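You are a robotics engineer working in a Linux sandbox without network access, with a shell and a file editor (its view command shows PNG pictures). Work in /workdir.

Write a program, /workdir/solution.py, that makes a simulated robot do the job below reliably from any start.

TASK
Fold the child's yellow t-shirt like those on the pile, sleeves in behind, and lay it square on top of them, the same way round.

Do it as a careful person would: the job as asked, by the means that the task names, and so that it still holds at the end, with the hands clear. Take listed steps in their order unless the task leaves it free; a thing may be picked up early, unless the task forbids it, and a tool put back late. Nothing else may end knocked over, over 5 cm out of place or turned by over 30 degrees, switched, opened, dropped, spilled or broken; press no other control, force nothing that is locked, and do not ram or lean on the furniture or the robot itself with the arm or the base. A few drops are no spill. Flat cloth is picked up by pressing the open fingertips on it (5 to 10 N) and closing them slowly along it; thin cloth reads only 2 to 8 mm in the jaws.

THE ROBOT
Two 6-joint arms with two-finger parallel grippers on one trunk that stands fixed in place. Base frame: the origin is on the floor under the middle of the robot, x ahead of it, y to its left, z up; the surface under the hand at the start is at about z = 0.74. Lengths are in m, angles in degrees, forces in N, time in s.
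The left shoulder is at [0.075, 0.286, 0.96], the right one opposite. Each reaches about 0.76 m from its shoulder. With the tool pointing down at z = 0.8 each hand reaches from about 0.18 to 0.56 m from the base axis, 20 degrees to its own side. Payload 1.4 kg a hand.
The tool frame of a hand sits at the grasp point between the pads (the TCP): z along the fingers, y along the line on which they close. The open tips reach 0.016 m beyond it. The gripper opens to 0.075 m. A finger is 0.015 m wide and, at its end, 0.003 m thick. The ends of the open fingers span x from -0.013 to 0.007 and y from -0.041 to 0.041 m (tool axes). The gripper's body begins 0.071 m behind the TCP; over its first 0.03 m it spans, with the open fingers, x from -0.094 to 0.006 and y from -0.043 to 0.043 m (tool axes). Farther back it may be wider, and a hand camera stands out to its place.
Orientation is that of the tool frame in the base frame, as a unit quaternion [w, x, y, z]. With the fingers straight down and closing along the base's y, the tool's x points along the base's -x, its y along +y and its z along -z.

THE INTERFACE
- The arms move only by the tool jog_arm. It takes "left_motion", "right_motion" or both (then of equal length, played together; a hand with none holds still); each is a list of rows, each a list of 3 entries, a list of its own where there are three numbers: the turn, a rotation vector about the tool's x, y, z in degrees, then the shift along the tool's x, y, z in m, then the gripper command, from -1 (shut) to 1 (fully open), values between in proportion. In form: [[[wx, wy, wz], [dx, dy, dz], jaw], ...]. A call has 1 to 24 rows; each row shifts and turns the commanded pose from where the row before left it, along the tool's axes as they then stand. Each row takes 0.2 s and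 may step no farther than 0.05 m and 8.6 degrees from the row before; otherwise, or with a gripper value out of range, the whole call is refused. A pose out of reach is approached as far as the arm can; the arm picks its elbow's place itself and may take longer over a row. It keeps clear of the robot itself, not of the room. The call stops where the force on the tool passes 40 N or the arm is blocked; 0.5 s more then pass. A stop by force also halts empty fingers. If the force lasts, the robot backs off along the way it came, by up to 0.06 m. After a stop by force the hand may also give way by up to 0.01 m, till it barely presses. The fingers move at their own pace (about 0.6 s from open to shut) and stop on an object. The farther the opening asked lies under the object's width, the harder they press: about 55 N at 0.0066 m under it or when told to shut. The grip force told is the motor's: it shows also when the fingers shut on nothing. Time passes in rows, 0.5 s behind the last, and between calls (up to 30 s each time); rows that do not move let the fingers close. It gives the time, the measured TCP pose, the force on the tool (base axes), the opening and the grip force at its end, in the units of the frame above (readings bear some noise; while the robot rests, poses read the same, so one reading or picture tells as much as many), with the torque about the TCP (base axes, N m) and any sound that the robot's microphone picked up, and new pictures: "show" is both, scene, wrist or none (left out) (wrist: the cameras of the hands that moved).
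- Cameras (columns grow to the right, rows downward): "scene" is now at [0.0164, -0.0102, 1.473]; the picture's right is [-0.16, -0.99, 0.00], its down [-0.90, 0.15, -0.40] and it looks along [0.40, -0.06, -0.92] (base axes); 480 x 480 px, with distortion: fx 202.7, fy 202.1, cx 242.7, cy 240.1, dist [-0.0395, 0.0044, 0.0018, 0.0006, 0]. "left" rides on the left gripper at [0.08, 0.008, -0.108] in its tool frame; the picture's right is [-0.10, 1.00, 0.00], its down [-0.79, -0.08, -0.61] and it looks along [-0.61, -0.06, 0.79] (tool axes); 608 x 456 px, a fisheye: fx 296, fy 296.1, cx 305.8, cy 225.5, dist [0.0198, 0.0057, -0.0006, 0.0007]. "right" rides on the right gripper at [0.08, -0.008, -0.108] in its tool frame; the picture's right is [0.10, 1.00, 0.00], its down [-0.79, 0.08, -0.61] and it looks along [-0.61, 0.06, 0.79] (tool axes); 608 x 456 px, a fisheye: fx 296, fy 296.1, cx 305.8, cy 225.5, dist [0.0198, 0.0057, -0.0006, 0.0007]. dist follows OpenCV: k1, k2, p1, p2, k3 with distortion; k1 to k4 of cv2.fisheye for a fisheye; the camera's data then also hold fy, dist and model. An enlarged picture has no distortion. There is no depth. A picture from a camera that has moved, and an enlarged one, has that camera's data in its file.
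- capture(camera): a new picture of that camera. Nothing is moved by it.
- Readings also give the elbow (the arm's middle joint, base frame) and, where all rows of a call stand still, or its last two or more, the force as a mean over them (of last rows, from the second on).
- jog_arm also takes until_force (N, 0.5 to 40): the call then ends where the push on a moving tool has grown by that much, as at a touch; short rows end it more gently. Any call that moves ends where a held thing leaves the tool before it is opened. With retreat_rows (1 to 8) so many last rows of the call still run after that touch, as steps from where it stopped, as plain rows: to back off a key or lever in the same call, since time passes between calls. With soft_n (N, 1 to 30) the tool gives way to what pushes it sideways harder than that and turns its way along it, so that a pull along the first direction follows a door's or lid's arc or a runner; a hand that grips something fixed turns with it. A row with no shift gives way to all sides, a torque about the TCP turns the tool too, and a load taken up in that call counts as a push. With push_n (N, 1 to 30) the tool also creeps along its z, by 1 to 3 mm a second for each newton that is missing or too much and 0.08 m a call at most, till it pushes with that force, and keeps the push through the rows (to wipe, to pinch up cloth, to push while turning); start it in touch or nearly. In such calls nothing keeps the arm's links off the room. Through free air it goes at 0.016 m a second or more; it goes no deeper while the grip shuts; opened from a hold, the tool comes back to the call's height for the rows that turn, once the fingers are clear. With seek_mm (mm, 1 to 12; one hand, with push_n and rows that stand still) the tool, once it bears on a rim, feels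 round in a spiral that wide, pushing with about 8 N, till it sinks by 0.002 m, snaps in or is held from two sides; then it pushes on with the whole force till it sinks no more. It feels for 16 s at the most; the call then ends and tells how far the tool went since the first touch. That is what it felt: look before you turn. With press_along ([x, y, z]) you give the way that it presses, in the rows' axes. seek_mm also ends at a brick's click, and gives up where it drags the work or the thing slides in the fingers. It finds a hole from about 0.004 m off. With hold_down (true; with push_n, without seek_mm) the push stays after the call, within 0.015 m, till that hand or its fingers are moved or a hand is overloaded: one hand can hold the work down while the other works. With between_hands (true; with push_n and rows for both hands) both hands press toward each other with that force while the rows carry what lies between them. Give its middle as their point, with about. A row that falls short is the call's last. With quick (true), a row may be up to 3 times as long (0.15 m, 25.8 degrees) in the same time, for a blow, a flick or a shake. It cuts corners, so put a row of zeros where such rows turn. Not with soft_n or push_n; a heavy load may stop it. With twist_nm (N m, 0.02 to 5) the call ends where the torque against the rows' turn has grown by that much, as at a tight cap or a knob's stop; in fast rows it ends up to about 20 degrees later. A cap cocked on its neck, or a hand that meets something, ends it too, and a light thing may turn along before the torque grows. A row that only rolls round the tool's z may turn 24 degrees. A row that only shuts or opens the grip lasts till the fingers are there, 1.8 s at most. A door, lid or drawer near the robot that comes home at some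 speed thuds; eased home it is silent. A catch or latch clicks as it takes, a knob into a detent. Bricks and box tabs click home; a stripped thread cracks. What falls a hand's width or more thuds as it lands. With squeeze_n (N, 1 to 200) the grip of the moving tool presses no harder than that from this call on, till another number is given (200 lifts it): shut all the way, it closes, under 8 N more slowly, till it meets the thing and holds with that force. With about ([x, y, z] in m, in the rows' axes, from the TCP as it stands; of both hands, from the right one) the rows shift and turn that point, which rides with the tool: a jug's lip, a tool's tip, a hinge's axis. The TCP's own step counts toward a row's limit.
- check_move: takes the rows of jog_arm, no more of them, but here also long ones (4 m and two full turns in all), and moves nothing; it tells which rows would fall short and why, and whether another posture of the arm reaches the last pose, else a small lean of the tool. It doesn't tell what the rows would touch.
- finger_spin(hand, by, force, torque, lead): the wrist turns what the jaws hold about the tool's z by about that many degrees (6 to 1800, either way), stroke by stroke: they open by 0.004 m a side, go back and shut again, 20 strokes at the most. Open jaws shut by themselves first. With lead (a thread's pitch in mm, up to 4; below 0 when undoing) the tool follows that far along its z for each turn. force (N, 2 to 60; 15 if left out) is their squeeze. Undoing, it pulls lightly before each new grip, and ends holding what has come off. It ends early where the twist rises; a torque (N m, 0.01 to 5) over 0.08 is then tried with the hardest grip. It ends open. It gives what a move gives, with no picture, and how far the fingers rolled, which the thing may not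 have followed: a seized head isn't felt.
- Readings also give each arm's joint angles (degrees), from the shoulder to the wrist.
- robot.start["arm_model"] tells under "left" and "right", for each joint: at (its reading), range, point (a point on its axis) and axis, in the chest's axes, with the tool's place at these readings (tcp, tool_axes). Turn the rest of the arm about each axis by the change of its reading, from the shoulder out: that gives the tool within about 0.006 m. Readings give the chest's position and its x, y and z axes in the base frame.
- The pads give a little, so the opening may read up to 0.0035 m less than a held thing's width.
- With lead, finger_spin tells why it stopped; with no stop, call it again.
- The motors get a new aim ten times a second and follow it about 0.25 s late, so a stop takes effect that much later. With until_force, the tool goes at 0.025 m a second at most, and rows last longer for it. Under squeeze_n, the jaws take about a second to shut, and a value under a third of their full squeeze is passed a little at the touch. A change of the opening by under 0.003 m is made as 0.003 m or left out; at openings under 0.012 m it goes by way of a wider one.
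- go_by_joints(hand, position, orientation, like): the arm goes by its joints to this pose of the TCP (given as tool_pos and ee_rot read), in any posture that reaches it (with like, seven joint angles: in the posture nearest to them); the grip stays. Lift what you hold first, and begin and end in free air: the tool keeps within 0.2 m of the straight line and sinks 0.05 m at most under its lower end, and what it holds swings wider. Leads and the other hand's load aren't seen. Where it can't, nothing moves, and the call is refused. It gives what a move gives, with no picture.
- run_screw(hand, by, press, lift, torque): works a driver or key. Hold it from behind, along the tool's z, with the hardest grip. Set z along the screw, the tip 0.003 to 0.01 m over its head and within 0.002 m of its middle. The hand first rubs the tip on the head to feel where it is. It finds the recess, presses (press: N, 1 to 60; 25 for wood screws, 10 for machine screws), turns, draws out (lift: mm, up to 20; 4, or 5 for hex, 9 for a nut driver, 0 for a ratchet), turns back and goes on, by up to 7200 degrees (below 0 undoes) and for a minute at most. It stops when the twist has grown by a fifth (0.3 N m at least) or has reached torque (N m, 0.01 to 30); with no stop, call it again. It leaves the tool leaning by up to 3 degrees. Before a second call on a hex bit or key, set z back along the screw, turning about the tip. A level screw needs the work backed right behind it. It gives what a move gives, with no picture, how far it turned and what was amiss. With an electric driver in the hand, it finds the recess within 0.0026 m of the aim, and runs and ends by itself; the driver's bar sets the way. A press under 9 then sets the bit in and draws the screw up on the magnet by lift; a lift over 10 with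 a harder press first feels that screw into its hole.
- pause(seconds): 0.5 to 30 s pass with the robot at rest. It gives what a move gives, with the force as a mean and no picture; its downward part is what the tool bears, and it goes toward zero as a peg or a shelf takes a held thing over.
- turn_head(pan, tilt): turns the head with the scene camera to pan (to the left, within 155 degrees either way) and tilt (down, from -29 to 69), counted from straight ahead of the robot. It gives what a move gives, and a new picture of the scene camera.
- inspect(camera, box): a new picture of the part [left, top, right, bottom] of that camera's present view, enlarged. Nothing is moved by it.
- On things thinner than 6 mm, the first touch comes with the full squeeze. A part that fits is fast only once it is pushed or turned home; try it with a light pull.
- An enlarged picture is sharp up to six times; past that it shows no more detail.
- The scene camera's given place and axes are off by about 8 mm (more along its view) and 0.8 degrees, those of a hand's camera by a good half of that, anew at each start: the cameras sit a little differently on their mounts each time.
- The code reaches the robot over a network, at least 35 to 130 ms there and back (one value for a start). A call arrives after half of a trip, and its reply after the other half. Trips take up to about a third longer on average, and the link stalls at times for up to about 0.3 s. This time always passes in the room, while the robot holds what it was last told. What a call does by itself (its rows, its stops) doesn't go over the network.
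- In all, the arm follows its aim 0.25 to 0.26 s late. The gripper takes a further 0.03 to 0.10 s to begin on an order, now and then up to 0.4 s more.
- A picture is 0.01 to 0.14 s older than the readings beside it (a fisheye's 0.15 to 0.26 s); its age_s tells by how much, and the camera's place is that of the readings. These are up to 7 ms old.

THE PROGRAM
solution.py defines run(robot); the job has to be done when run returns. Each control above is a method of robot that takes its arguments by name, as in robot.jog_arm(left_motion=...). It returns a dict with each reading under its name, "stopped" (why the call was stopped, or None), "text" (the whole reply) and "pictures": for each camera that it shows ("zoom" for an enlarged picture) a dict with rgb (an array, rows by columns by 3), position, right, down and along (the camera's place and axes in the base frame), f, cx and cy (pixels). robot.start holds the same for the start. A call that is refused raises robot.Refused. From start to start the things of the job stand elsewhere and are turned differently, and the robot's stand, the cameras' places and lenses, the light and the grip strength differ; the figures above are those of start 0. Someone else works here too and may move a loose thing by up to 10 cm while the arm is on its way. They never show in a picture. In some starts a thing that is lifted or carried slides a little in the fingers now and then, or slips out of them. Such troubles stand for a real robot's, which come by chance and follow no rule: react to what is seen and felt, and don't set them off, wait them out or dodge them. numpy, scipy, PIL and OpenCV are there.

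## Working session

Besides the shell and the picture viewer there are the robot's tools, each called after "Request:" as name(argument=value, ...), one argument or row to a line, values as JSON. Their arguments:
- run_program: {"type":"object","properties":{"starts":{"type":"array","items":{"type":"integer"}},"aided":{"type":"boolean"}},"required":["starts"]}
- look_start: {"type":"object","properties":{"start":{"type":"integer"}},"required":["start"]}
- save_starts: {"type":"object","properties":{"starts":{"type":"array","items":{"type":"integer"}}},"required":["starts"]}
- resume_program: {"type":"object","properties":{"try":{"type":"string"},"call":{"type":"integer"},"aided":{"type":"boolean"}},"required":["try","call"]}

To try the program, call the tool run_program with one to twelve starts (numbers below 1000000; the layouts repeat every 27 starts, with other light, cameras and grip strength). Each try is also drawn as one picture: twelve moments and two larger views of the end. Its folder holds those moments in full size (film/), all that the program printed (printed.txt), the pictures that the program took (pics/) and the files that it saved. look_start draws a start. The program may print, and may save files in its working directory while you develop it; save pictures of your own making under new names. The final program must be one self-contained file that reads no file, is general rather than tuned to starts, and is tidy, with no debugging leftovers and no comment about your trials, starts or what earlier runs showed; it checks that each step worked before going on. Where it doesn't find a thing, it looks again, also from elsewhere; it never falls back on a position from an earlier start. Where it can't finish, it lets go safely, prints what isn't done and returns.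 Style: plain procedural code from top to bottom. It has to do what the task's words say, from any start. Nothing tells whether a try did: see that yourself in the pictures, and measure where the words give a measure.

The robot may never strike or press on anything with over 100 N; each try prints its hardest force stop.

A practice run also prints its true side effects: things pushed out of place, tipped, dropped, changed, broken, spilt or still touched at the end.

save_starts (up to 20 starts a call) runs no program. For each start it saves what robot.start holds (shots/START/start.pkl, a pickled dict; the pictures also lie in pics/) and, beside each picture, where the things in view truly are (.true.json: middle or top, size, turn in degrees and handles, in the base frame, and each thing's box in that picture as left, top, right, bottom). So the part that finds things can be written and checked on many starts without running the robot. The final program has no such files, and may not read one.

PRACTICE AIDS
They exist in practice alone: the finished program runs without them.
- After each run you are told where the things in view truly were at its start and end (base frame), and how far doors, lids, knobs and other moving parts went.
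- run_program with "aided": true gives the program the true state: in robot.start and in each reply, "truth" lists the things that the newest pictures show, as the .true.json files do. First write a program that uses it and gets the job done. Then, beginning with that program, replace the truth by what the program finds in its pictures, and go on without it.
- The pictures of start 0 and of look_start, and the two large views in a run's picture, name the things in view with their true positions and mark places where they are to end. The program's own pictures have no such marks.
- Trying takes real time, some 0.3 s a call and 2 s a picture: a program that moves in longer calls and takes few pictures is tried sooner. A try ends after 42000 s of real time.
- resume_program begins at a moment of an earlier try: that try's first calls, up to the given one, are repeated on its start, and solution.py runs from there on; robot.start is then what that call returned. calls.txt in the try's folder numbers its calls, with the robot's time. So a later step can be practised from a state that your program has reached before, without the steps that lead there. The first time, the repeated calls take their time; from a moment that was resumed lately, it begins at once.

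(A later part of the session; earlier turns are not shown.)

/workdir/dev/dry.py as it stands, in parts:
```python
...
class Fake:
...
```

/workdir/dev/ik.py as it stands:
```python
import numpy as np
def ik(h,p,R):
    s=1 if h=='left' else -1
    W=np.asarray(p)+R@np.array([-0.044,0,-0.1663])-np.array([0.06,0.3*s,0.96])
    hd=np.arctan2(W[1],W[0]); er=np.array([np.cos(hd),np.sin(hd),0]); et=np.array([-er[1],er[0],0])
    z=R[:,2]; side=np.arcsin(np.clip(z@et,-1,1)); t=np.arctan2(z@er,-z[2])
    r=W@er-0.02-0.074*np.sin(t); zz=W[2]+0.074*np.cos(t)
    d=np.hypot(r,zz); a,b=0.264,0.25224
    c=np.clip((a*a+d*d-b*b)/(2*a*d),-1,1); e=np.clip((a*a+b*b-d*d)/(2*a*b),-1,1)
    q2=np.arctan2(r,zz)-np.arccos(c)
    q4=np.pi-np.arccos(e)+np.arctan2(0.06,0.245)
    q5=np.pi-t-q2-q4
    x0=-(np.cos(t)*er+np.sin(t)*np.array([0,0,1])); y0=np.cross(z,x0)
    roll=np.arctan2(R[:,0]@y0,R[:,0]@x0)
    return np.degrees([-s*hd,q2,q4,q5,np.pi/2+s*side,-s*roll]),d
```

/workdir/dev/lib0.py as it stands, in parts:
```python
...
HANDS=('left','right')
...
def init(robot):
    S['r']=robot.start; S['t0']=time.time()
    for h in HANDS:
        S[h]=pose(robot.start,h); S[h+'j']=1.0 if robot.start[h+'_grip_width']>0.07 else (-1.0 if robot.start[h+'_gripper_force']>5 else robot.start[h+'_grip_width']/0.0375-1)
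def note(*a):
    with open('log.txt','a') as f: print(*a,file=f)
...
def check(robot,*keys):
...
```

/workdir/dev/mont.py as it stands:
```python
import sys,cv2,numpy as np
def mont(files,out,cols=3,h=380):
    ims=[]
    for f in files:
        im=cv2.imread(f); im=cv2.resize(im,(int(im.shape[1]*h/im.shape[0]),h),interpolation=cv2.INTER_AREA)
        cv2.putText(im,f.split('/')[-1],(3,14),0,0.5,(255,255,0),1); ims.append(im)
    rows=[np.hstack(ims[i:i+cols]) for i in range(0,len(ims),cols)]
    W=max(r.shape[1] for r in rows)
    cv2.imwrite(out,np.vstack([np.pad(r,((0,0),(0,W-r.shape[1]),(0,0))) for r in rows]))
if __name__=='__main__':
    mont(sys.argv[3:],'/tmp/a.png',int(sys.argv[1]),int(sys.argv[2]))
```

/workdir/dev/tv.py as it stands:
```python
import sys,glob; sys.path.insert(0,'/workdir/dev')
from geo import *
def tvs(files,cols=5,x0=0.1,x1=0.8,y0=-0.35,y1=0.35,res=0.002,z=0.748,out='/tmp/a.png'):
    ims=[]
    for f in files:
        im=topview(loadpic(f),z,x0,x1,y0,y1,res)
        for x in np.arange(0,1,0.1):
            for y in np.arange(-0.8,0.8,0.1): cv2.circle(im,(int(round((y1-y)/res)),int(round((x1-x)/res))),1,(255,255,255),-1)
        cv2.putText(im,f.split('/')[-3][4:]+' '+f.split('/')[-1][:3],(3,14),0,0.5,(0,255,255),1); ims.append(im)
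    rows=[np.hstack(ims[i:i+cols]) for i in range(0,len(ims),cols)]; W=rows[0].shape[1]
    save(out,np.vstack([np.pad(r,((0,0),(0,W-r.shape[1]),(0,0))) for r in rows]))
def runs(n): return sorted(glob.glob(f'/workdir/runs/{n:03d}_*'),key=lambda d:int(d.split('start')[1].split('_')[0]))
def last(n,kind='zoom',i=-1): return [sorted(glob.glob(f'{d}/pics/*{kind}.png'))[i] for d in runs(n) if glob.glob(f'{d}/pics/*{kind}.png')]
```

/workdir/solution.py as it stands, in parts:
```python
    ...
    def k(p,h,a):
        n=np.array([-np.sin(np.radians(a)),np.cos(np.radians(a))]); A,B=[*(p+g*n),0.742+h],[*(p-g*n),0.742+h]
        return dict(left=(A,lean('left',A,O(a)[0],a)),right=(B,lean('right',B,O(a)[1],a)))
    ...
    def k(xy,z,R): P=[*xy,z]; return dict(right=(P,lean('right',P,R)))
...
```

```bash
cd /workdir; cat > dev/probe.py <<'E'
# dry-runs solution.py on a fake robot, then writes a solution.py that only asks check_move about those poses
import sys,os,runpy,pickle,shutil,numpy as np
args=sys.argv[1:]; sys.argv=sys.argv[:1]
exec(open('/workdir/dev/dry.py').read())
calls=[]
class Rec(Fake):
    def jog_arm(s,**k):
        n=len(k.get('left_motion') or k['right_motion']); rows=[]
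        for i in range(n):
            Fake.jog_arm(s,**{a:[k[a][i]] for a in('left_motion','right_motion') if a in k})
            if i%4==3 or i==n-1: rows.append([np.round(s.r[h+x],4).tolist() for h in('left','right') for x in('_tool_pos','_ee_rot')])
        calls.append((s.num,sys._getframe(3).f_code.co_name+'/'+sys._getframe(4).f_code.co_name,rows)); return s.r
os.chdir('/tmp')
for n in map(int,args): runpy.run_path('/workdir/solution.py')['run'](Rec(n))
shutil.copy('/workdir/solution.py','/workdir/dev/_probed.py')
open('/workdir/solution.py','w').write(open('/workdir/dev/lib0.py').read()+f"\nCALLS={calls}\n"+'''
def run(robot):
    init(robot); bad=0
    def P(p,q): return (p,Rot.from_quat([q[1],q[2],q[3],q[0]]).as_matrix())
    for i,(n,tag,rows) in enumerate(CALLS):
        ks=[dict(left=P(r[0],r[1]),right=P(r[2],r[3])) for r in rows]
        up={h:([ks[0][h][0][0]*0.7+0.1,ks[0][h][0][1]*0.6+(0.1 if h=='left' else -0.1),0.95],ks[0][h][1]) for h in HANDS}
        try: t=check(robot,*ks)['text']
        except Exception as e: t='short ERR '+str(e)
        if 'short' in t: bad+=1; note(n,i,tag,len(ks),t[:330],'\\n     ',[(r[0],r[2]) for r in rows])
    note('bad',bad,'of',len(CALLS))
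''')
E
python3 dev/probe.py 0 3; wc -c solution.py
```

```text
  call 170 right bad [ 0.383 -0.649  0.894] [-60.  66.  31.  94.  37. -79.] 0.51
  call 171 right bad [ 0.392 -0.656  0.889] [-60.  76.  14. 105.  35. -85.] 0.526
  call 172 right bad [ 0.402 -0.664  0.884] [-60.  78.  14. 108.  33. -92.] 0.543
  call 173 left bad [ 0.356 -0.325  0.88 ] [ 72.  81.  14.  33. 131.  47.] 0.519
  call 173 right bad [ 0.411 -0.671  0.879] [-60.  80.  14. 111.  31. -99.] 0.562
  call 174 left bad [ 0.367 -0.372  0.874] [ 72.  83.  14.  27. 131.  41.] 0.555
  call 174 right bad [ 0.421 -0.679  0.874] [ -60.   81.   14.  115.   29. -107.] 0.581
  call 175 left bad [ 0.369 -0.386  0.839] [ 72.  87.  14.  23. 131.  41.] 0.567
  call 175 right bad [ 0.418 -0.664  0.839] [ -60.   85.   14.  111.   29. -106.] 0.562
  call 176 left bad [ 0.372 -0.401  0.804] [ 73.  91.  14.  20. 131.  41.] 0.581
  call 176 right bad [ 0.416 -0.649  0.804] [ -59.   88.   14.  107.   29. -105.] 0.545
  call 177 left bad [ 0.372 -0.401  0.782] [ 73.  93.  14.  18. 131.  41.] 0.582
  call 177 right bad [ 0.416 -0.649  0.782] [ -59.   90.   14.  104.   29. -105.] 0.545
  call 178 left bad [ 0.372 -0.401  0.76 ] [ 73.  95.  14.  16. 131.  41.] 0.583
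  call 178 right bad [ 0.416 -0.649  0.76 ] [ -59.   93.   14.  102.   29. -105.] 0.545
  call 179 left bad [ 0.375 -0.416  0.759] [ 73.  95.  14.  16. 131.  41.] 0.598
  call 179 right bad [ 0.413 -0.635  0.759] [ -58.   93.   14.  101.   29. -104.] 0.53
  call 180 left bad [ 0.377 -0.431  0.757] [ 73.  95.  14.  16. 132.  42.] 0.613
  call 180 right bad [ 0.411 -0.62   0.757] [ -58.   90.   21.   96.   28. -103.] 0.515
  call 181 left bad [ 0.369 -0.415  0.757] [ 74.  95.  14.  18. 135.  45.] 0.603
  call 181 right bad [ 0.413 -0.601  0.757] [ -56.   86.   28.   95.   29. -106.] 0.512
  call 182 left bad [ 0.36  -0.399  0.757] [ 75.  95.  14.  21. 138.  49.] 0.594
  call 182 right bad [ 0.416 -0.583  0.757] [ -54.   84.   33.   95.   30. -109.] 0.509
  call 183 left bad [ 0.352 -0.384  0.757] [ 75.  94.  14.  25. 142.  53.] 0.586
  call 183 right bad [ 0.419 -0.564  0.757] [ -52.   82.   37.   94.   31. -111.] 0.505
  call 184 left bad [ 0.344 -0.369  0.757] [ 76.  94.  14.  29. 145.  58.] 0.579
  call 184 right bad [ 0.422 -0.544  0.757] [ -50.   81.   41.   94.   32. -113.] 0.501
  call 185 left bad [ 0.336 -0.355  0.757] [ 77.  94.  14.  35. 147.  64.] 0.575
  call 185 right bad [ 0.424 -0.525  0.757] [ -48.   79.   45.   94.   32. -115.] 0.497
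  call 186 left bad [ 0.328 -0.34   0.757] [ 78.  93.  14.  41. 150.  71.] 0.572
  call 186 right bad [ 0.427 -0.505  0.757] [ -45.   77.   48.   93.   33. -117.] 0.493
  call 187 left bad [ 0.327 -0.336  0.758] [ 76.  92.  14.  44. 144.  76.] 0.567
  call 187 right bad [ 0.427 -0.5    0.758] [ -44.   75.   51.   90.   35. -113.] 0.489
  call 188 left bad [ 0.326 -0.333  0.759] [ 75.  91.  14.  46. 139.  80.] 0.56
  call 189 left bad [ 0.325 -0.329  0.76 ] [ 74.  90.  14.  47. 133.  84.] 0.553
  call 190 left bad [ 0.325 -0.325  0.761] [ 73.  89.  14.  48. 127.  87.] 0.545
  call 191 left bad [ 0.324 -0.321  0.762] [ 71.  89.  14.  48. 121.  90.] 0.537
  call 192 left bad [ 0.323 -0.317  0.763] [ 70.  88.  14.  48. 115.  93.] 0.529
  call 193 left bad [ 0.322 -0.314  0.764] [ 68.  88.  14.  48. 109.  96.] 0.521
  call 203 left bad [ 0.276 -0.247  0.763] [ 78.  88.  14.  72. 138. 116.] 0.518
  call 204 left bad [ 0.272 -0.245  0.763] [ 80.  89.  14.  78. 143. 118.] 0.536
  call 204 right bad [ 0.454 -0.388  0.762] [ -26.   72.   54.   89.   44. -107.] 0.485
  call 205 left bad [ 0.268 -0.244  0.762] [ 81.  90.  14.  84. 149. 122.] 0.554
  call 205 right bad [ 0.457 -0.392  0.762] [ -28.   75.   49.   94.   40. -115.] 0.491
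  call 206 left bad [ 0.264 -0.242  0.761] [ 83.  92.  14.  92. 153. 127.] 0.575
  call 206 right bad [ 0.46  -0.395  0.761] [ -29.   80.   43.  101.   36. -123.] 0.5
  call 207 left bad [ 0.261 -0.24   0.799] [ 83.  88.  14.  97. 153. 128.] 0.573
  call 207 right bad [ 0.463 -0.397  0.799] [ -29.   77.   40.  107.   36. -123.] 0.502
  call 208 left bad [ 0.258 -0.237  0.837] [ 83.  84.  14. 101. 153. 128.] 0.573
  call 208 right bad [ 0.466 -0.4    0.837] [ -29.   76.   34.  114.   36. -123.] 0.508
  call 209 left bad [ 0.255 -0.235  0.874] [ 84.  81.  14. 105. 153. 129.] 0.576
  call 209 right bad [ 0.469 -0.402  0.874] [ -29.   80.   17.  127.   36. -124.] 0.516
  call 210 left bad [ 0.248 -0.188  0.881] [ 83.  78.  14. 106. 150. 129.] 0.531
  call 210 right bad [ 0.455 -0.409  0.88 ] [ -31.   65.   44.  110.   37. -114.] 0.498
  call 211 left bad [ 0.242 -0.142  0.888] [ 82.  57.  52.  88. 146. 129.] 0.487
  call 211 right bad [ 0.441 -0.415  0.886] [ -32.   57.   56.  101.   37. -105.] 0.481
  call 212 left bad [ 0.236 -0.096  0.895] [ 81.  42.  75.  78. 143. 129.] 0.444
  call 212 right bad [ 0.427 -0.422  0.892] [-34.  50.  65.  93.  38. -97.] 0.465
  call 213 left bad [ 0.229 -0.049  0.902] [ 80.  30.  91.  71. 140. 128.] 0.403
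  call 214 left bad [ 0.223 -0.003  0.909] [ 78.  19. 104.  67. 136. 127.] 0.363
  call 215 left bad [0.216 0.043 0.916] [ 76.   8. 116.  65. 133. 126.] 0.326
  call 216 left bad [0.21  0.09  0.923] [ 72.  -4. 125.  64. 130. 123.] 0.293
  call 217 left bad [0.204 0.136 0.93 ] [ 67. -16. 132.  66. 126. 118.] 0.265
  call 244 right bad [ 0.383 -0.649  0.894] [-60.  66.  31.  94.  37. -79.] 0.51
  call 245 right bad [ 0.392 -0.656  0.889] [-60.  76.  14. 105.  35. -85.] 0.526
  call 246 right bad [ 0.402 -0.664  0.884] [-60.  78.  14. 108.  33. -92.] 0.543
  call 247 left bad [ 0.356 -0.325  0.88 ] [ 72.  81.  14.  33. 131.  47.] 0.519
  call 247 right bad [ 0.411 -0.671  0.879] [-60.  80.  14. 111.  31. -99.] 0.562
  call 248 left bad [ 0.367 -0.372  0.874] [ 72.  83.  14.  27. 131.  41.] 0.555
  call 248 right bad [ 0.421 -0.679  0.874] [ -60.   81.   14.  115.   29. -107.] 0.581
  call 249 left bad [ 0.369 -0.386  0.839] [ 72.  87.  14.  23. 131.  41.] 0.567
  call 249 right bad [ 0.418 -0.664  0.839] [ -60.   85.   14.  111.   29. -106.] 0.562
  call 250 left bad [ 0.372 -0.401  0.804] [ 73.  91.  14.  20. 131.  41.] 0.581
  call 250 right bad [ 0.416 -0.649  0.804] [ -59.   88.   14.  107.   29. -105.] 0.545
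  call 251 left bad [ 0.372 -0.401  0.782] [ 73.  93.  14.  18. 131.  41.] 0.582
  call 251 right bad [ 0.416 -0.649  0.782] [ -59.   90.   14.  104.   29. -105.] 0.545
  call 252 left bad [ 0.372 -0.401  0.76 ] [ 73.  95.  14.  16. 131.  41.] 0.583
  call 252 right bad [ 0.416 -0.649  0.76 ] [ -59.   93.   14.  102.   29. -105.] 0.545
  call 253 left bad [ 0.375 -0.416  0.759] [ 73.  95.  14.  16. 131.  41.] 0.598
  call 253 right bad [ 0.413 -0.635  0.759] [ -58.   93.   14.  101.   29. -104.] 0.53
  call 254 left bad [ 0.377 -0.431  0.757] [ 73.  95.  14.  16. 132.  42.] 0.613
  call 254 right bad [ 0.411 -0.62   0.757] [ -58.   90.   21.   96.   28. -103.] 0.515
  call 255 left bad [ 0.368 -0.421  0.757] [ 74.  95.  14.  20. 137.  47.] 0.611
  call 255 right bad [ 0.418 -0.605  0.757] [ -56.   93.   14.  104.   30. -108.] 0.523
  call 256 left bad [ 0.36  -0.41   0.757] [ 75.  94.  14.  25. 141.  53.] 0.612
  call 256 right bad [ 0.425 -0.591  0.757] [ -54.   94.   14.  108.   31. -113.] 0.531
  call 257 left bad [ 0.351 -0.402  0.757] [ 76.  94.  14.  31. 145.  60.] 0.616
  call 257 right bad [ 0.432 -0.575  0.757] [ -51.   94.   14.  111.   33. -117.] 0.536
  call 258 left bad [ 0.343 -0.393  0.757] [ 77.  93.  14.  39. 149.  68.] 0.622
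  call 258 right bad [ 0.439 -0.559  0.757] [ -49.   94.   14.  114.   35. -120.] 0.542
  call 259 left bad [ 0.336 -0.385  0.757] [ 78.  92.  14.  48. 152.  78.] 0.634
  call 259 right bad [ 0.445 -0.542  0.757] [ -46.   94.   14.  116.   36. -123.] 0.546
  call 260 left bad [ 0.328 -0.377  0.757] [ 79.  92.  14.  59. 154.  90.] 0.648
  call 260 right bad [ 0.451 -0.525  0.757] [ -44.   95.   14.  118.   38. -126.] 0.55
  call 261 left bad [ 0.322 -0.37   0.757] [ 79.  92.  14.  71. 155. 103.] 0.666
  call 261 right bad [ 0.457 -0.506  0.757] [ -41.   95.   14.  120.   40. -129.] 0.553
  call 262 left bad [ 0.316 -0.364  0.757] [ 80.  92.  14.  82. 155. 116.] 0.685
  call 262 right bad [ 0.463 -0.488  0.757] [ -38.   95.   14.  121.   41. -131.] 0.556
  call 263 left bad [ 0.311 -0.358  0.757] [ 80.  92.  14.  93. 153. 127.] 0.703
  call 263 right bad [ 0.467 -0.468  0.757] [ -35.   95.   14.  123.   43. -133.] 0.558
  call 264 left bad [ 0.306 -0.352  0.757] [ 80.  92.  14. 102. 151. 138.] 0.719
  call 264 right bad [ 0.472 -0.448  0.757] [ -33.   95.   14.  124.   45. -135.] 0.56
  call 265 left bad [ 0.302 -0.346  0.757] [ 80.  93.  14. 109. 149. 146.] 0.733
  call 265 right bad [ 0.475 -0.428  0.757] [ -30.   95.   14.  125.   46. -136.] 0.562
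  call 266 left bad [ 0.299 -0.341  0.757] [ 80.  93.  14. 114. 146. 154.] 0.744
  call 266 right bad [ 0.479 -0.408  0.757] [ -26.   95.   14.  126.   48. -138.] 0.564
  call 267 left bad [ 0.296 -0.336  0.757] [ 80.  93.  14. 119. 142. 159.] 0.755
  call 267 right bad [ 0.481 -0.386  0.757] [ -23.   95.   14.  127.   49. -139.] 0.566
  call 268 left bad [ 0.294 -0.331  0.757] [ 80.  93.  14. 123. 139. 164.] 0.763
  call 268 right bad [ 0.483 -0.365  0.757] [ -20.   95.   14.  128.   51. -140.] 0.568
  call 269 left bad [ 0.293 -0.326  0.757] [ 79.  94.  14. 125. 135. 169.] 0.771
  call 269 right bad [ 0.484 -0.344  0.757] [ -17.   95.   14.  128.   52. -142.] 0.57
  call 270 left bad [ 0.293 -0.321  0.757] [ 79.  94.  14. 128. 132. 172.] 0.777
  call 270 right bad [ 0.485 -0.322  0.757] [ -13.   96.   14.  129.   53. -143.] 0.572
  call 271 left bad [ 0.265 -0.321  0.761] [ 81.  94.  14. 129. 130. 174.] 0.773
  call 271 right bad [ 0.513 -0.322  0.761] [ -13.   95.   14.  129.   53. -142.] 0.599
  call 272 left bad [ 0.261 -0.321  0.799] [ 81.  91.  14. 132. 130. 174.] 0.771
  call 272 right bad [ 0.517 -0.322  0.799] [ -13.   91.   14.  133.   53. -142.] 0.601
  call 273 left bad [ 0.257 -0.321  0.837] [ 81.  88.  14. 135. 130. 174.] 0.77
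  call 273 right bad [ 0.521 -0.322  0.837] [ -13.   88.   14.  136.   53. -142.] 0.605
  call 274 left bad [ 0.253 -0.32   0.874] [ 82.  85.  14. 138. 129. 174.] 0.772
  call 274 right bad [ 0.525 -0.322  0.874] [ -13.   84.   14.  140.   53. -142.] 0.611
  call 275 left bad [ 0.247 -0.277  0.88 ] [ 81.  84.  14. 136. 128. 172.] 0.723
  call 275 right bad [ 0.51  -0.332  0.879] [ -14.   83.   14.  138.   51. -135.] 0.594
  call 276 left bad [ 0.242 -0.233  0.886] [ 81.  82.  14. 134. 127. 169.] 0.673
  call 276 right bad [ 0.496 -0.341  0.884] [ -16.   82.   14.  137.   50. -128.] 0.576
  call 277 left bad [ 0.237 -0.189  0.892] [ 80.  80.  14. 132. 126. 167.] 0.624
  call 277 right bad [ 0.481 -0.35   0.889] [ -18.   80.   14.  135.   49. -121.] 0.558
  call 278 left bad [ 0.231 -0.145  0.898] [ 79.  77.  14. 131. 125. 164.] 0.576
  call 278 right bad [ 0.467 -0.36   0.894] [ -20.   79.   14.  133.   48. -113.] 0.541
  call 279 left bad [ 0.226 -0.101  0.904] [ 78.  74.  14. 130. 124. 161.] 0.529
  call 279 right bad [ 0.452 -0.369  0.899] [ -22.   77.   14.  131.   48. -105.] 0.524
  call 280 left bad [ 0.22  -0.057  0.91 ] [ 77.  51.  56. 108. 123. 158.] 0.482
  call 280 right bad [ 0.438 -0.379  0.904] [-23.  65.  34. 118.  48. -98.] 0.508
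  call 281 left bad [ 0.215 -0.014  0.916] [ 76.  36.  78.  97. 122. 155.] 0.437
  call 281 right bad [ 0.423 -0.388  0.909] [-25.  56.  49. 108.  49. -90.] 0.492
  call 282 left bad [0.21  0.03  0.922] [ 74.  23.  94.  90. 121. 152.] 0.395
  call 282 right bad [ 0.409 -0.398  0.914] [-27.  50.  58. 101.  50. -83.] 0.478
  call 283 left bad [0.204 0.074 0.928] [ 71.  12. 107.  85. 120. 148.] 0.355
  call 283 right bad [ 0.394 -0.407  0.92 ] [-29.  44.  66.  96.  52. -76.] 0.464
  call 284 left bad [0.199 0.118 0.934] [ 67.  -0. 117.  82. 119. 142.] 0.319
  call 284 right bad [ 0.38  -0.416  0.925] [-31.  39.  72.  91.  54. -69.] 0.452
  call 285 left bad [0.194 0.162 0.94 ] [ 61. -12. 126.  81. 118. 135.] 0.29
  call 286 left bad [0.188 0.206 0.946] [ 52. -25. 131.  81. 117. 124.] 0.267
  call 312 right bad [ 0.383 -0.649  0.894] [-60.  66.  31.  94.  37. -79.] 0.51
  call 313 right bad [ 0.392 -0.656  0.889] [-60.  76.  14. 105.  35. -85.] 0.526
  call 314 right bad [ 0.402 -0.664  0.884] [-60.  78.  14. 108.  33. -92.] 0.543
  call 315 left bad [ 0.356 -0.325  0.88 ] [ 72.  81.  14.  33. 131.  47.] 0.519
  call 315 right bad [ 0.411 -0.671  0.879] [-60.  80.  14. 111.  31. -99.] 0.562
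  call 316 left bad [ 0.367 -0.372  0.874] [ 72.  83.  14.  27. 131.  41.] 0.555
  call 316 right bad [ 0.421 -0.679  0.874] [ -60.   81.   14.  115.   29. -107.] 0.581
  call 317 left bad [ 0.369 -0.386  0.839] [ 72.  87.  14.  23. 131.  41.] 0.567
  call 317 right bad [ 0.418 -0.664  0.839] [ -60.   85.   14.  111.   29. -106.] 0.562
  call 318 left bad [ 0.372 -0.401  0.804] [ 73.  91.  14.  20. 131.  41.] 0.581
  call 318 right bad [ 0.416 -0.649  0.804] [ -59.   88.   14.  107.   29. -105.] 0.545
  call 319 left bad [ 0.372 -0.401  0.782] [ 73.  93.  14.  18. 131.  41.] 0.582
  call 319 right bad [ 0.416 -0.649  0.782] [ -59.   90.   14.  104.   29. -105.] 0.545
  call 320 left bad [ 0.372 -0.401  0.76 ] [ 73.  95.  14.  16. 131.  41.] 0.583
  call 320 right bad [ 0.416 -0.649  0.76 ] [ -59.   93.   14.  102.   29. -105.] 0.545
  call 321 left bad [ 0.375 -0.416  0.759] [ 73.  95.  14.  16. 131.  41.] 0.598
  call 321 right bad [ 0.413 -0.635  0.759] [ -58.   93.   14.  101.   29. -104.] 0.53
  call 322 left bad [ 0.377 -0.431  0.757] [ 73.  95.  14.  16. 132.  42.] 0.613
  call 322 right bad [ 0.411 -0.62   0.757] [ -58.   90.   21.   96.   28. -103.] 0.515
  call 323 left bad [ 0.368 -0.421  0.757] [ 74.  95.  14.  20. 137.  47.] 0.611
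  call 323 right bad [ 0.418 -0.605  0.757] [ -56.   93.   14.  104.   30. -108.] 0.523
  call 324 left bad [ 0.36  -0.41   0.757] [ 75.  94.  14.  25. 141.  53.] 0.612
  call 324 right bad [ 0.425 -0.591  0.757] [ -54.   94.   14.  108.   31. -113.] 0.531
  call 325 left bad [ 0.351 -0.402  0.757] [ 76.  94.  14.  31. 145.  60.] 0.616
  call 325 right bad [ 0.432 -0.575  0.757] [ -51.   94.   14.  111.   33. -117.] 0.536
  call 326 left bad [ 0.343 -0.393  0.757] [ 77.  93.  14.  39. 149.  68.] 0.622
  call 326 right bad [ 0.439 -0.559  0.757] [ -49.   94.   14.  114.   35. -120.] 0.542
  call 327 left bad [ 0.336 -0.385  0.757] [ 78.  92.  14.  48. 152.  78.] 0.634
  call 327 right bad [ 0.445 -0.542  0.757] [ -46.   94.   14.  116.   36. -123.] 0.546
  call 328 left bad [ 0.328 -0.377  0.757] [ 79.  92.  14.  59. 154.  90.] 0.648
  call 328 right bad [ 0.451 -0.525  0.757] [ -44.   95.   14.  118.   38. -126.] 0.55
  call 329 left bad [ 0.322 -0.37   0.757] [ 79.  92.  14.  71. 155. 103.] 0.666
  call 329 right bad [ 0.457 -0.506  0.757] [ -41.   95.   14.  120.   40. -129.] 0.553
  call 330 left bad [ 0.316 -0.364  0.757] [ 80.  92.  14.  82. 155. 116.] 0.685
  call 330 right bad [ 0.463 -0.488  0.757] [ -38.   95.   14.  121.   41. -131.] 0.556
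  call 331 left bad [ 0.311 -0.358  0.757] [ 80.  92.  14.  93. 153. 127.] 0.703
  call 331 right bad [ 0.467 -0.468  0.757] [ -35.   95.   14.  123.   43. -133.] 0.558
  call 332 left bad [ 0.306 -0.352  0.757] [ 80.  92.  14. 102. 151. 138.] 0.719
  call 332 right bad [ 0.472 -0.448  0.757] [ -33.   95.   14.  124.   45. -135.] 0.56
  call 333 left bad [ 0.302 -0.346  0.757] [ 80.  93.  14. 109. 149. 146.] 0.733
  call 333 right bad [ 0.475 -0.428  0.757] [ -30.   95.   14.  125.   46. -136.] 0.562
  call 334 left bad [ 0.299 -0.341  0.757] [ 80.  93.  14. 114. 146. 154.] 0.744
  call 334 right bad [ 0.479 -0.408  0.757] [ -26.   95.   14.  126.   48. -138.] 0.564
  call 335 left bad [ 0.296 -0.336  0.757] [ 80.  93.  14. 119. 142. 159.] 0.755
  call 335 right bad [ 0.481 -0.386  0.757] [ -23.   95.   14.  127.   49. -139.] 0.566
  call 336 left bad [ 0.294 -0.331  0.757] [ 80.  93.  14. 123. 139. 164.] 0.763
  call 336 right bad [ 0.483 -0.365  0.757] [ -20.   95.   14.  128.   51. -140.] 0.568
  call 337 left bad [ 0.293 -0.326  0.757] [ 79.  94.  14. 125. 135. 169.] 0.771
  call 337 right bad [ 0.484 -0.344  0.757] [ -17.   95.   14.  128.   52. -142.] 0.57
  call 338 left bad [ 0.293 -0.321  0.757] [ 79.  94.  14. 128. 132. 172.] 0.777
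  call 338 right bad [ 0.485 -0.322  0.757] [ -13.   96.   14.  129.   53. -143.] 0.572
  call 339 left bad [ 0.265 -0.321  0.761] [ 81.  94.  14. 129. 130. 174.] 0.773
  call 339 right bad [ 0.513 -0.322  0.761] [ -13.   95.   14.  129.   53. -142.] 0.599
  call 340 left bad [ 0.261 -0.321  0.799] [ 81.  91.  14. 132. 130. 174.] 0.771
  call 340 right bad [ 0.517 -0.322  0.799] [ -13.   91.   14.  133.   53. -142.] 0.601
  call 341 left bad [ 0.257 -0.321  0.837] [ 81.  88.  14. 135. 130. 174.] 0.77
  call 341 right bad [ 0.521 -0.322  0.837] [ -13.   88.   14.  136.   53. -142.] 0.605
  call 342 left bad [ 0.253 -0.32   0.874] [ 82.  85.  14. 138. 129. 174.] 0.772
  call 342 right bad [ 0.525 -0.322  0.874] [ -13.   84.   14.  140.   53. -142.] 0.611
  call 343 left bad [ 0.247 -0.277  0.88 ] [ 81.  84.  14. 136. 128. 172.] 0.723
  call 343 right bad [ 0.51  -0.332  0.879] [ -14.   83.   14.  138.   51. -135.] 0.594
  call 344 left bad [ 0.242 -0.233  0.886] [ 81.  82.  14. 134. 127. 169.] 0.673
  call 344 right bad [ 0.496 -0.341  0.884] [ -16.   82.   14.  137.   50. -128.] 0.576
  call 345 left bad [ 0.237 -0.189  0.892] [ 80.  80.  14. 132. 126. 167.] 0.624
  call 345 right bad [ 0.481 -0.35   0.889] [ -18.   80.   14.  135.   49. -121.] 0.558
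  call 346 left bad [ 0.231 -0.145  0.898] [ 79.  77.  14. 131. 125. 164.] 0.576
  call 346 right bad [ 0.467 -0.36   0.894] [ -20.   79.   14.  133.   48. -113.] 0.541
  call 347 left bad [ 0.226 -0.101  0.904] [ 78.  74.  14. 130. 124. 161.] 0.529
  call 347 right bad [ 0.452 -0.369  0.899] [ -22.   77.   14.  131.   48. -105.] 0.524
  call 348 left bad [ 0.22  -0.057  0.91 ] [ 77.  51.  56. 108. 123. 158.] 0.482
  call 348 right bad [ 0.438 -0.379  0.904] [-23.  65.  34. 118.  48. -98.] 0.508
  call 349 left bad [ 0.215 -0.014  0.916] [ 76.  36.  78.  97. 122. 155.] 0.437
  call 349 right bad [ 0.423 -0.388  0.909] [-25.  56.  49. 108.  49. -90.] 0.492
  call 350 left bad [0.21  0.03  0.922] [ 74.  23.  94.  90. 121. 152.] 0.395
  call 350 right bad [ 0.409 -0.398  0.914] [-27.  50.  58. 101.  50. -83.] 0.478
  call 351 left bad [0.204 0.074 0.928] [ 71.  12. 107.  85. 120. 148.] 0.355
  call 351 right bad [ 0.394 -0.407  0.92 ] [-29.  44.  66.  96.  52. -76.] 0.464
  call 352 left bad [0.199 0.118 0.934] [ 67.  -0. 117.  82. 119. 142.] 0.319
  call 352 right bad [ 0.38  -0.416  0.925] [-31.  39.  72.  91.  54. -69.] 0.452
  call 353 left bad [0.194 0.162 0.94 ] [ 61. -12. 126.  81. 118. 135.] 0.29
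  call 354 left bad [0.188 0.206 0.946] [ 52. -25. 131.  81. 117. 124.] 0.267
23912 solution.pyTraceback (most recent call last):
  File "/workdir/dev/probe.py", line 14, in <module>
    for n in map(int,args): runpy.run_path('/workdir/solution.py')['run'](Rec(n))
                            ~~~~~~~~~~~~~~~~~~~~~~~~~~~~~~~~~~~~~~~~~~~~~^^^^^^^^
  File "/workdir/solution.py", line 363, in run
    xstrip(robot); clow(robot,off,**V[n])
                   ~~~~^^^^^^^^^^^^^^^^^^
  File "/workdir/solution.py", line 339, in clow
    m=cs+u*(L/2-top); a,b=edges(P,m,u,v); A,B=m+(a-inside)*v,m+(b+inside)*v; m=(A+B)/2
                          ~~~~~^^^^^^^^^
  File "/workdir/solution.py", line 246, in edges
    Q=P[np.abs((P-m)@u)<half]; V=(Q-m)@v; return np.percentile(V,[99,1])
                                                 ~~~~~~~~~~~~~^^^^^^^^^^
    return _quantile_unchecked(
        a, q, axis, out, overwrite_input, method, keepdims, weights)
    return _ureduce(a,
                    func=_quantile_ureduce_func,
    ...<5 lines>...
                    overwrite_input=overwrite_input,
                    method=method)
    r = func(a, **kwargs)
    result = _quantile(arr,
                       quantiles=q,
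    ...<2 lines>...
                       out=out,
                       weights=wgt)
    slices_having_nans = np.isnan(arr[-1, ...])
                                  ~~~^^^^^^^^^
IndexError: index -1 is out of bounds for axis 0 with size 0
```

Request:
run_program(
  starts=[0],
  aided=true,
)

```text
start 0: the program ran to its end; ended at 105 s after 61 calls; force stops 0; side effects: tee pile was pushed out of place; picture: runs/017_start0/film.png
truly, at the start (base frame, m): yellow t-shirt middle [0.4, -0.06, 0.742], its own corners (two of the hem, then the upper outer ends) [[0.169, 0.107, 0.742], [0.168, -0.226, 0.742], [0.514, -0.313, 0.743], [0.515, 0.192, 0.743]], the middle of its top edge [0.603, -0.06, 0.742], 100% lying open
truly, at the end (base frame, m): yellow t-shirt middle [0.318, -0.185, 0.781], its own corners (two of the hem, then the upper outer ends) [[0.318, -0.125, 0.761], [0.396, -0.191, 0.787], [0.329, -0.115, 0.76], [0.354, -0.135, 0.775]], the middle of its top edge [0.378, -0.078, 0.742], 34% lying open; folded teal t-shirt middle [0.303, -0.269, 0.771], turned -39.0 degrees; folded white t-shirt middle [0.317, -0.24, 0.75], turned -37.0 degrees
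```

```bash
cd /workdir; cat runs/017*/log.txt | cut -c1-600
```

```text
off [-0.0098  0.0077]
[above] t=9.9 real=44 stop=None
   l p=[0.5424 0.0389 0.7652] err_mm=[-5.1  4.3 -1. ] rot=[1.1 1.3 0.2] F=[-2.1, 1.2, 1.0] w=0.0499 g=0.1
   r p=[0.2013 0.0345 0.7664] err_mm=[ 0.6 -0.9  1.4] rot=[-0.6  0.2 -0.2] F=[0.3, 0.0, 1.7] w=0.0499 g=0.1
[pinched] t=13.0 real=139 stop=None
   l p=[0.5574 0.0355 0.757 ] err_mm=[15.  -3.4 -8.2] rot=[-0.7 -1.3  0.6] F=[-6.6, 2.0, 8.6] w=0.0035 g=55.2
   r p=[0.2028 0.0344 0.7582] err_mm=[ 1.5 -0.1 -8.2] rot=[-0.2 -0.1 -0.2] F=[2.2, -0.4, 9.2] w=0.0037 g=54.2
[top] t=19.7 real=346 stop=None
   l p=[0.3225 0.4371 1.1172] err_mm=[ 1.3  1.9 -3.3] rot=[0.8 0.6 0.8] F=[1.6, 0.4, 2.1] w=0.0032 g=54.7
   r p=[0.2782 0.0788 1.1105] err_mm=[-3.2  0.5 -1.5] rot=[ 1.4  0.2 -1.5] F=[-1.7, -2.2, -2.2] w=0.0035 g=55.2
[reverse] t=22.1 real=425 stop=None
   l p=[0.5334 0.4109 0.9499] err_mm=[-2.5 -5.5  0.9] rot=[-0.5 -0.1 -1.6] F=[-3.4, 0.1, -1.0] w=0.0032 g=55.2
   r p=[0.4866 0.0553 0.9347] err_mm=[-1.  -5.   2.7] rot=[-1.2  0.3 -0.2] F=[-1.3, 0.4, 0.1] w=0.0035 g=54.8
[laid] t=24.8 real=500 stop=None
   l p=[0.3106 0.4305 0.7684] err_mm=[-4.1 -5.3 -1.6] rot=[-0.5  1.2  1.5] F=[1.7, -0.1, -1.0] w=0.0032 g=55.1
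   r p=[0.2909 0.0756 0.7652] err_mm=[ 7.5 -2.5 -4.8] rot=[-0.9 -1.1  1.9] F=[1.4, 2.4, 0.4] w=0.0035 g=55.6
[released] t=31.1 real=639 stop=None
   l p=[0.2998 0.4443 0.8613] err_mm=[10.   6.3 -0.7] rot=[ 1.8 -2.9 -0. ] F=[0.2, 0.0, -1.6] w=0.0304 g=0.1
   r p=[0.2626 0.0864 0.8583] err_mm=[ 4.1  6.1 -3.7] rot=[ 2.2 -0.7 -0.2] F=[-0.4, 0.5, -0.5] w=0.0294 g=0.2
strip [0.3774 0.2616] 86.42366790771484 0.41667846440930234 0.19675151807744315
PILE [0.407, -0.523, 0.771] 10.0 [0.418, -0.511, 0.75] 7.0
[pushed] t=45.1 real=690 stop=None
   l p=[0.1374 0.6001 0.9997] err_mm=[0.  0.1 0. ] rot=[0. 0. 0.] F=[-0.2, -0.7, -0.7] w=0.0304 g=0.1
   r p=[ 0.454  -0.3436  0.7563] err_mm=[ 28.8 -41.1  -8.7] rot=[-11.4  -6.6   3.3] F=[4.6, -11.7, 15.1] w=0.075 g=0.6
planned (array([ 0.3826, -0.2049]), np.float64(23.60778750418345))
PILE [0.309, -0.239, 0.771] 57.0 [0.317, -0.238, 0.75] 54.0
CHECK right hand would fall short: row 2 (row 2: the arm would meet the robot's body; short by 0.014 m and 0.0 degrees; no clear posture reaches the last pose from here; it does with the tool turned by [-13.0, 8.0, 0.0] degrees about the base axes)
[beside] t=54.4 real=721 stop=None
   l p=[ 0.3779 -0.1071  0.7685] err_mm=[-7.1  7.2 -0.8] rot=[ 0.8  0.8 -0.7] F=[-2.3, 2.4, 0.8] w=0.0 g=38.3
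   r p=[ 0.2137 -0.356   0.7865] err_mm=[-13.3   3.8  16.9] rot=[0.6 4.7 0.6] F=[8.8, -13.4, 20.7] w=0.0 g=38.6
CHECK right hand would fall short: row 1, 2, 3, 4, 5 (row 1: the arm would meet the robot's body; short by 0.042 m and 5.0 degrees; another posture of the arm reaches the last pose)
[carried] t=55.3 real=724 stop=None
   l p=[ 0.3739 -0.1228  0.7672] err_mm=[  14.9 -138.2    0.6] rot=[ -1.8  -4.8 -30.1] F=[-2.7, 2.5, 0.3] w=0.0 g=39.0
   r p=[ 0.2136 -0.3562  0.7863] err_mm=[-131.  -140.1   19.7] rot=[ -0.8   4.7 -28.9] F=[8.6, -12.7, 21.0] w=0.0 g=39.0
planned [ 0.3548 -0.1005] 86.42366790771484
PILE [0.309, -0.239, 0.771] 57.0 [0.317, -0.238, 0.75] 54.0
CHECK right hand would fall short: row 2 (row 2: the arm would meet the robot's body; short by 0.014 m and 0.0 degrees; no clear posture reaches the last pose from here; it does with the tool turned by [-13.0, 8.0, 0.0] degrees about the base axes)
[beside] t=65.5 real=764 stop=None
   l p=[ 0.3689 -0.1037  0.7698] err_mm=[-16.1  10.6   0.5] rot=[ 1.5  2.2 -1.6] F=[-3.0, 2.2, 0.4] w=0.0 g=38.1
   r p=[ 0.2211 -0.3573  0.7861] err_mm=[-5.9  2.5 16.5] rot=[0.6 2.7 0.6] F=[4.7, -8.3, 14.2] w=0.0 g=39.1
CHECK right hand would fall short: row 1, 2, 3, 4, 5 (row 1: the arm would meet the robot's body; short by 0.036 m and 3.0 degrees; another posture of the arm reaches the last pose)
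[carried] t=66.3 real=768 stop=None
   l p=[ 0.3695 -0.1229  0.7684] err_mm=[  10.5 -138.3    1.8] rot=[ -1.9  -3.8 -30.6] F=[-2.0, 2.5, 0.6] w=0.0 g=38.6
   r p=[ 0.2208 -0.3571  0.7855] err_mm=[-123.8 -141.    18.9] rot=[ -0.2   2.9 -28.6] F=[3.2, -8.1, 13.4] w=0.0 g=38.0
planned [ 0.3548 -0.1005] 86.42366790771484
PILE [0.309, -0.239, 0.771] 57.0 [0.317, -0.238, 0.75] 54.0
[above] t=78.1 real=820 stop=None
   l p=[0.464  0.2419 0.7684] err_mm=[-0.8 -1.9 -0. ] rot=[-0.3 -0.1 -0. ] F=[0.3, -0.5, 1.0] w=0.0497 g=0.0
   r p=[0.2843 0.2363 0.7694] err_mm=[-0.5  0.2  1. ] rot=[-0.4  0.4  0.5] F=[-1.0, -0.1, 0.3] w=0.0497 g=0.1
[pinched] t=90.3 real=1185 stop=None
   l p=[0.4653 0.2393 0.7572] err_mm=[  1.3  -2.6 -11.2] rot=[0.2 0.  1. ] F=[-2.1, 0.2, 8.4] w=0.0039 g=35.3
   r p=[0.3    0.2727 0.7523] err_mm=[ 15.7  36.4 -17.1] rot=[ 4.7 -3.9 -0.1] F=[1.2, -1.2, 11.1] w=0.0021 g=55.2
NO LEAN left [np.float64(0.3308397851935408), np.float64(-0.34809186079021104), 0.822]
[half] t=93.7 real=1313 stop=None
   l p=[ 0.4023 -0.0389  0.8226] err_mm=[-1.4 -0.7 -4.4] rot=[-0.3 -0.2 -0.7] F=[-2.5, 2.5, 0.1] w=0.0039 g=34.9
   r p=[0.2297 0.0019 0.8287] err_mm=[ -4.7 -10.5   1.7] rot=[-4.5  1.9  1.4] F=[1.6, 0.5, -1.1] w=0.0021 g=55.6
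   TRUTH {'centre': [0.338, 0.042, 0.764], 'top_z': 0.83, 'own_corners': [[0.308, -0.018, 0.742], [0.393, -0.005, 0.742], [0.324, 0.123, 0.741], [0.353, 0.108, 0.748]], 'lies_open': 0.34, 'neck': [0.359, 0.184, 0.742]}
NO LEAN left [np.float64(0.32316133986323275), np.float64(-0.3793564438489881), 0.81]
CHECK left hand would fall short: row 2, 3 (row 2: the arm is stretched; short by 0.065 m and 6.0 degrees; no clear posture reaches the last pose from here)
right hand would fall short: row 2, 3 (row 2: the arm would meet the robot's body; short by 0.062 m and 4.0 degrees; no clear posture reaches the last pose from here)
[laid] t=96.6 real=1441 stop=None
   l p=[ 0.3455 -0.2804  0.8162] err_mm=[22.3 99.   6.2] rot=[-2.7  3.   4.9] F=[-0.6, -0.4, -0.2] w=0.0039 g=34.6
   r p=[ 0.1935 -0.1916  0.8254] err_mm=[18.5 91.6 15.4] rot=[ 1.9 -2.   3.3] F=[2.2, 0.5, 0.5] w=0.0018 g=55.2
   TRUTH {'centre': [0.319, -0.185, 0.788], 'top_z': 0.846, 'own_corners': [[0.318, -0.126, 0.763], [0.396, -0.192, 0.787], [0.329, -0.116, 0.761], [0.354, -0.136, 0.776]], 'lies_open': 0.33, 'neck': [0.378, -0.078, 0.742]}
NO LEAN left [np.float64(0.3357413983824141), np.float64(-0.3875260293742135), 0.822]
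NO LEAN left [np.float64(0.3483214569015955), np.float64(-0.39569561489943894), 0.892]
[released] t=98.0 real=1488 stop=None
   l p=[ 0.3489 -0.2872  0.8271] err_mm=[  0.6 108.5 -64.9] rot=[-4.8  1.5  4.8] F=[-0.2, 1.0, 0.3] w=0.0299 g=0.1
   r p=[ 0.1952 -0.1924  0.826 ] err_mm=[ 45.3  74.4 -66. ] rot=[ 1.7 -2.4  3.8] F=[4.4, 0.9, 1.9] w=0.0297 g=0.0
   TRUTH {'centre': [0.318, -0.185, 0.781], 'top_z': 0.828, 'own_corners': [[0.318, -0.125, 0.761], [0.396, -0.191, 0.787], [0.329, -0.115, 0.76], [0.354, -0.135, 0.775]], 'lies_open': 0.34, 'neck': [0.378, -0.078, 0.742]}
PILE [0.303, -0.269, 0.771] 51.0 [0.317, -0.24, 0.75] 53.0
real 1594.422720193863 104.9
```

```bash
cd /workdir; ls runs/017_start0/pics | grep png | tr '\n' ' '; python3 - <<'E'
import sys; sys.path.insert(0,'dev')
from tv import *
f=sorted(glob.glob('/workdir/runs/017_start0/pics/*zoom.png'))
tvs(f,4,0.1,0.75,-0.7,0.6,0.0028)
E
```

```text
000_left.png 000_right.png 000_scene.png 001_scene.png 003_zoom.png 014_scene.png 024_zoom.png 025_zoom.png 035_zoom.png 046_zoom.png 057_zoom.png 058_zoom.png 064_left.png 064_right.png 067_left.png 067_right.png 067_scene.png 069_left.png 069_right.png 069_scene.png 074_zoom.png 075_zoom.png 
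```

View /tmp/a.png

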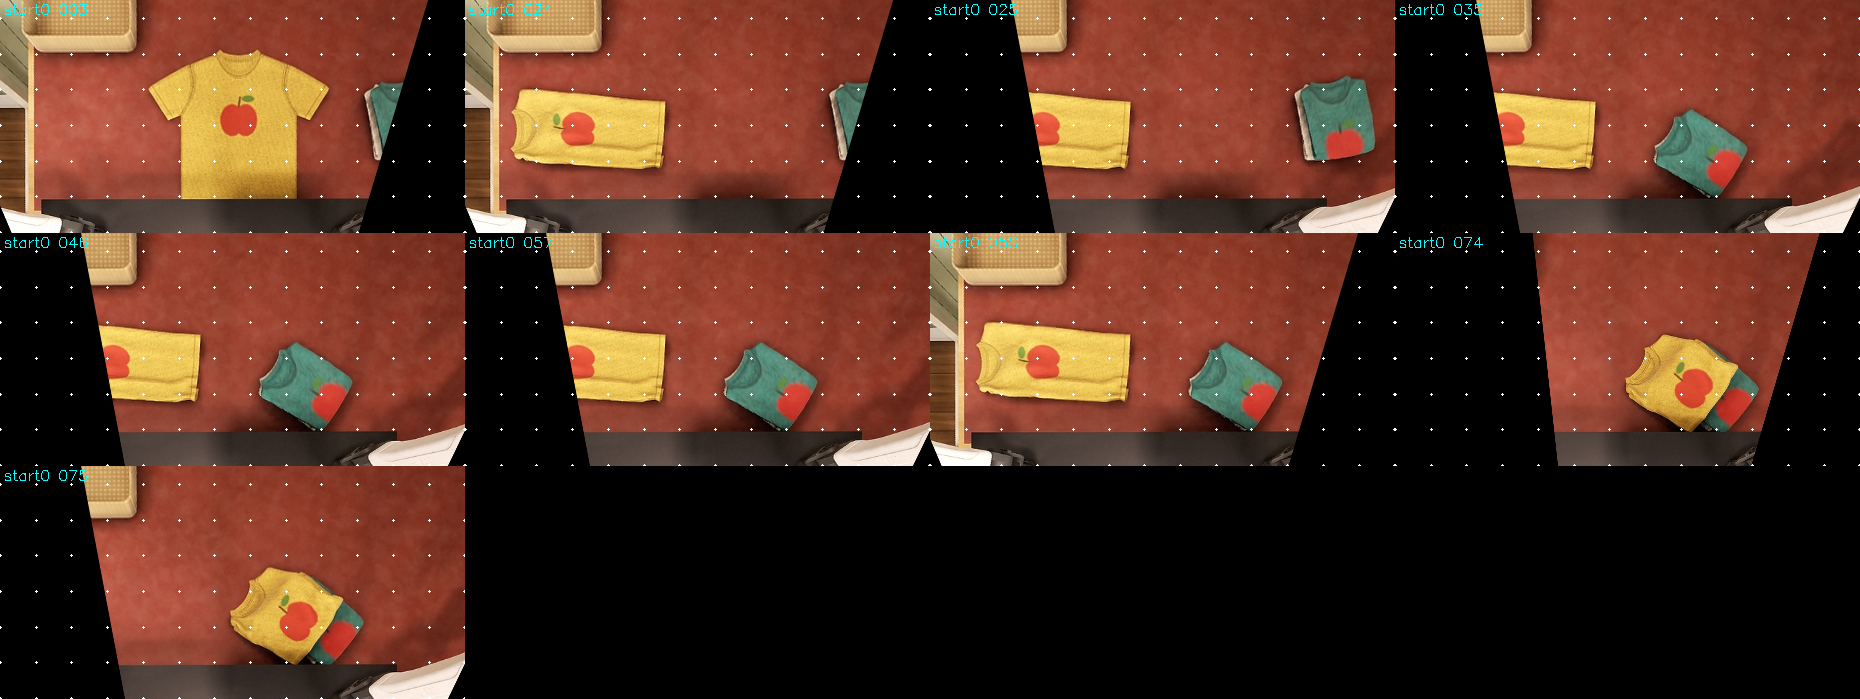

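```bash
cd /workdir; d=runs/017_start0/pics; python3 dev/mont.py 3 440 $d/064_left.png $d/064_right.png $d/067_left.png $d/067_right.png $d/069_scene.png $d/074_zoom.png
```

```text
(no output)
```

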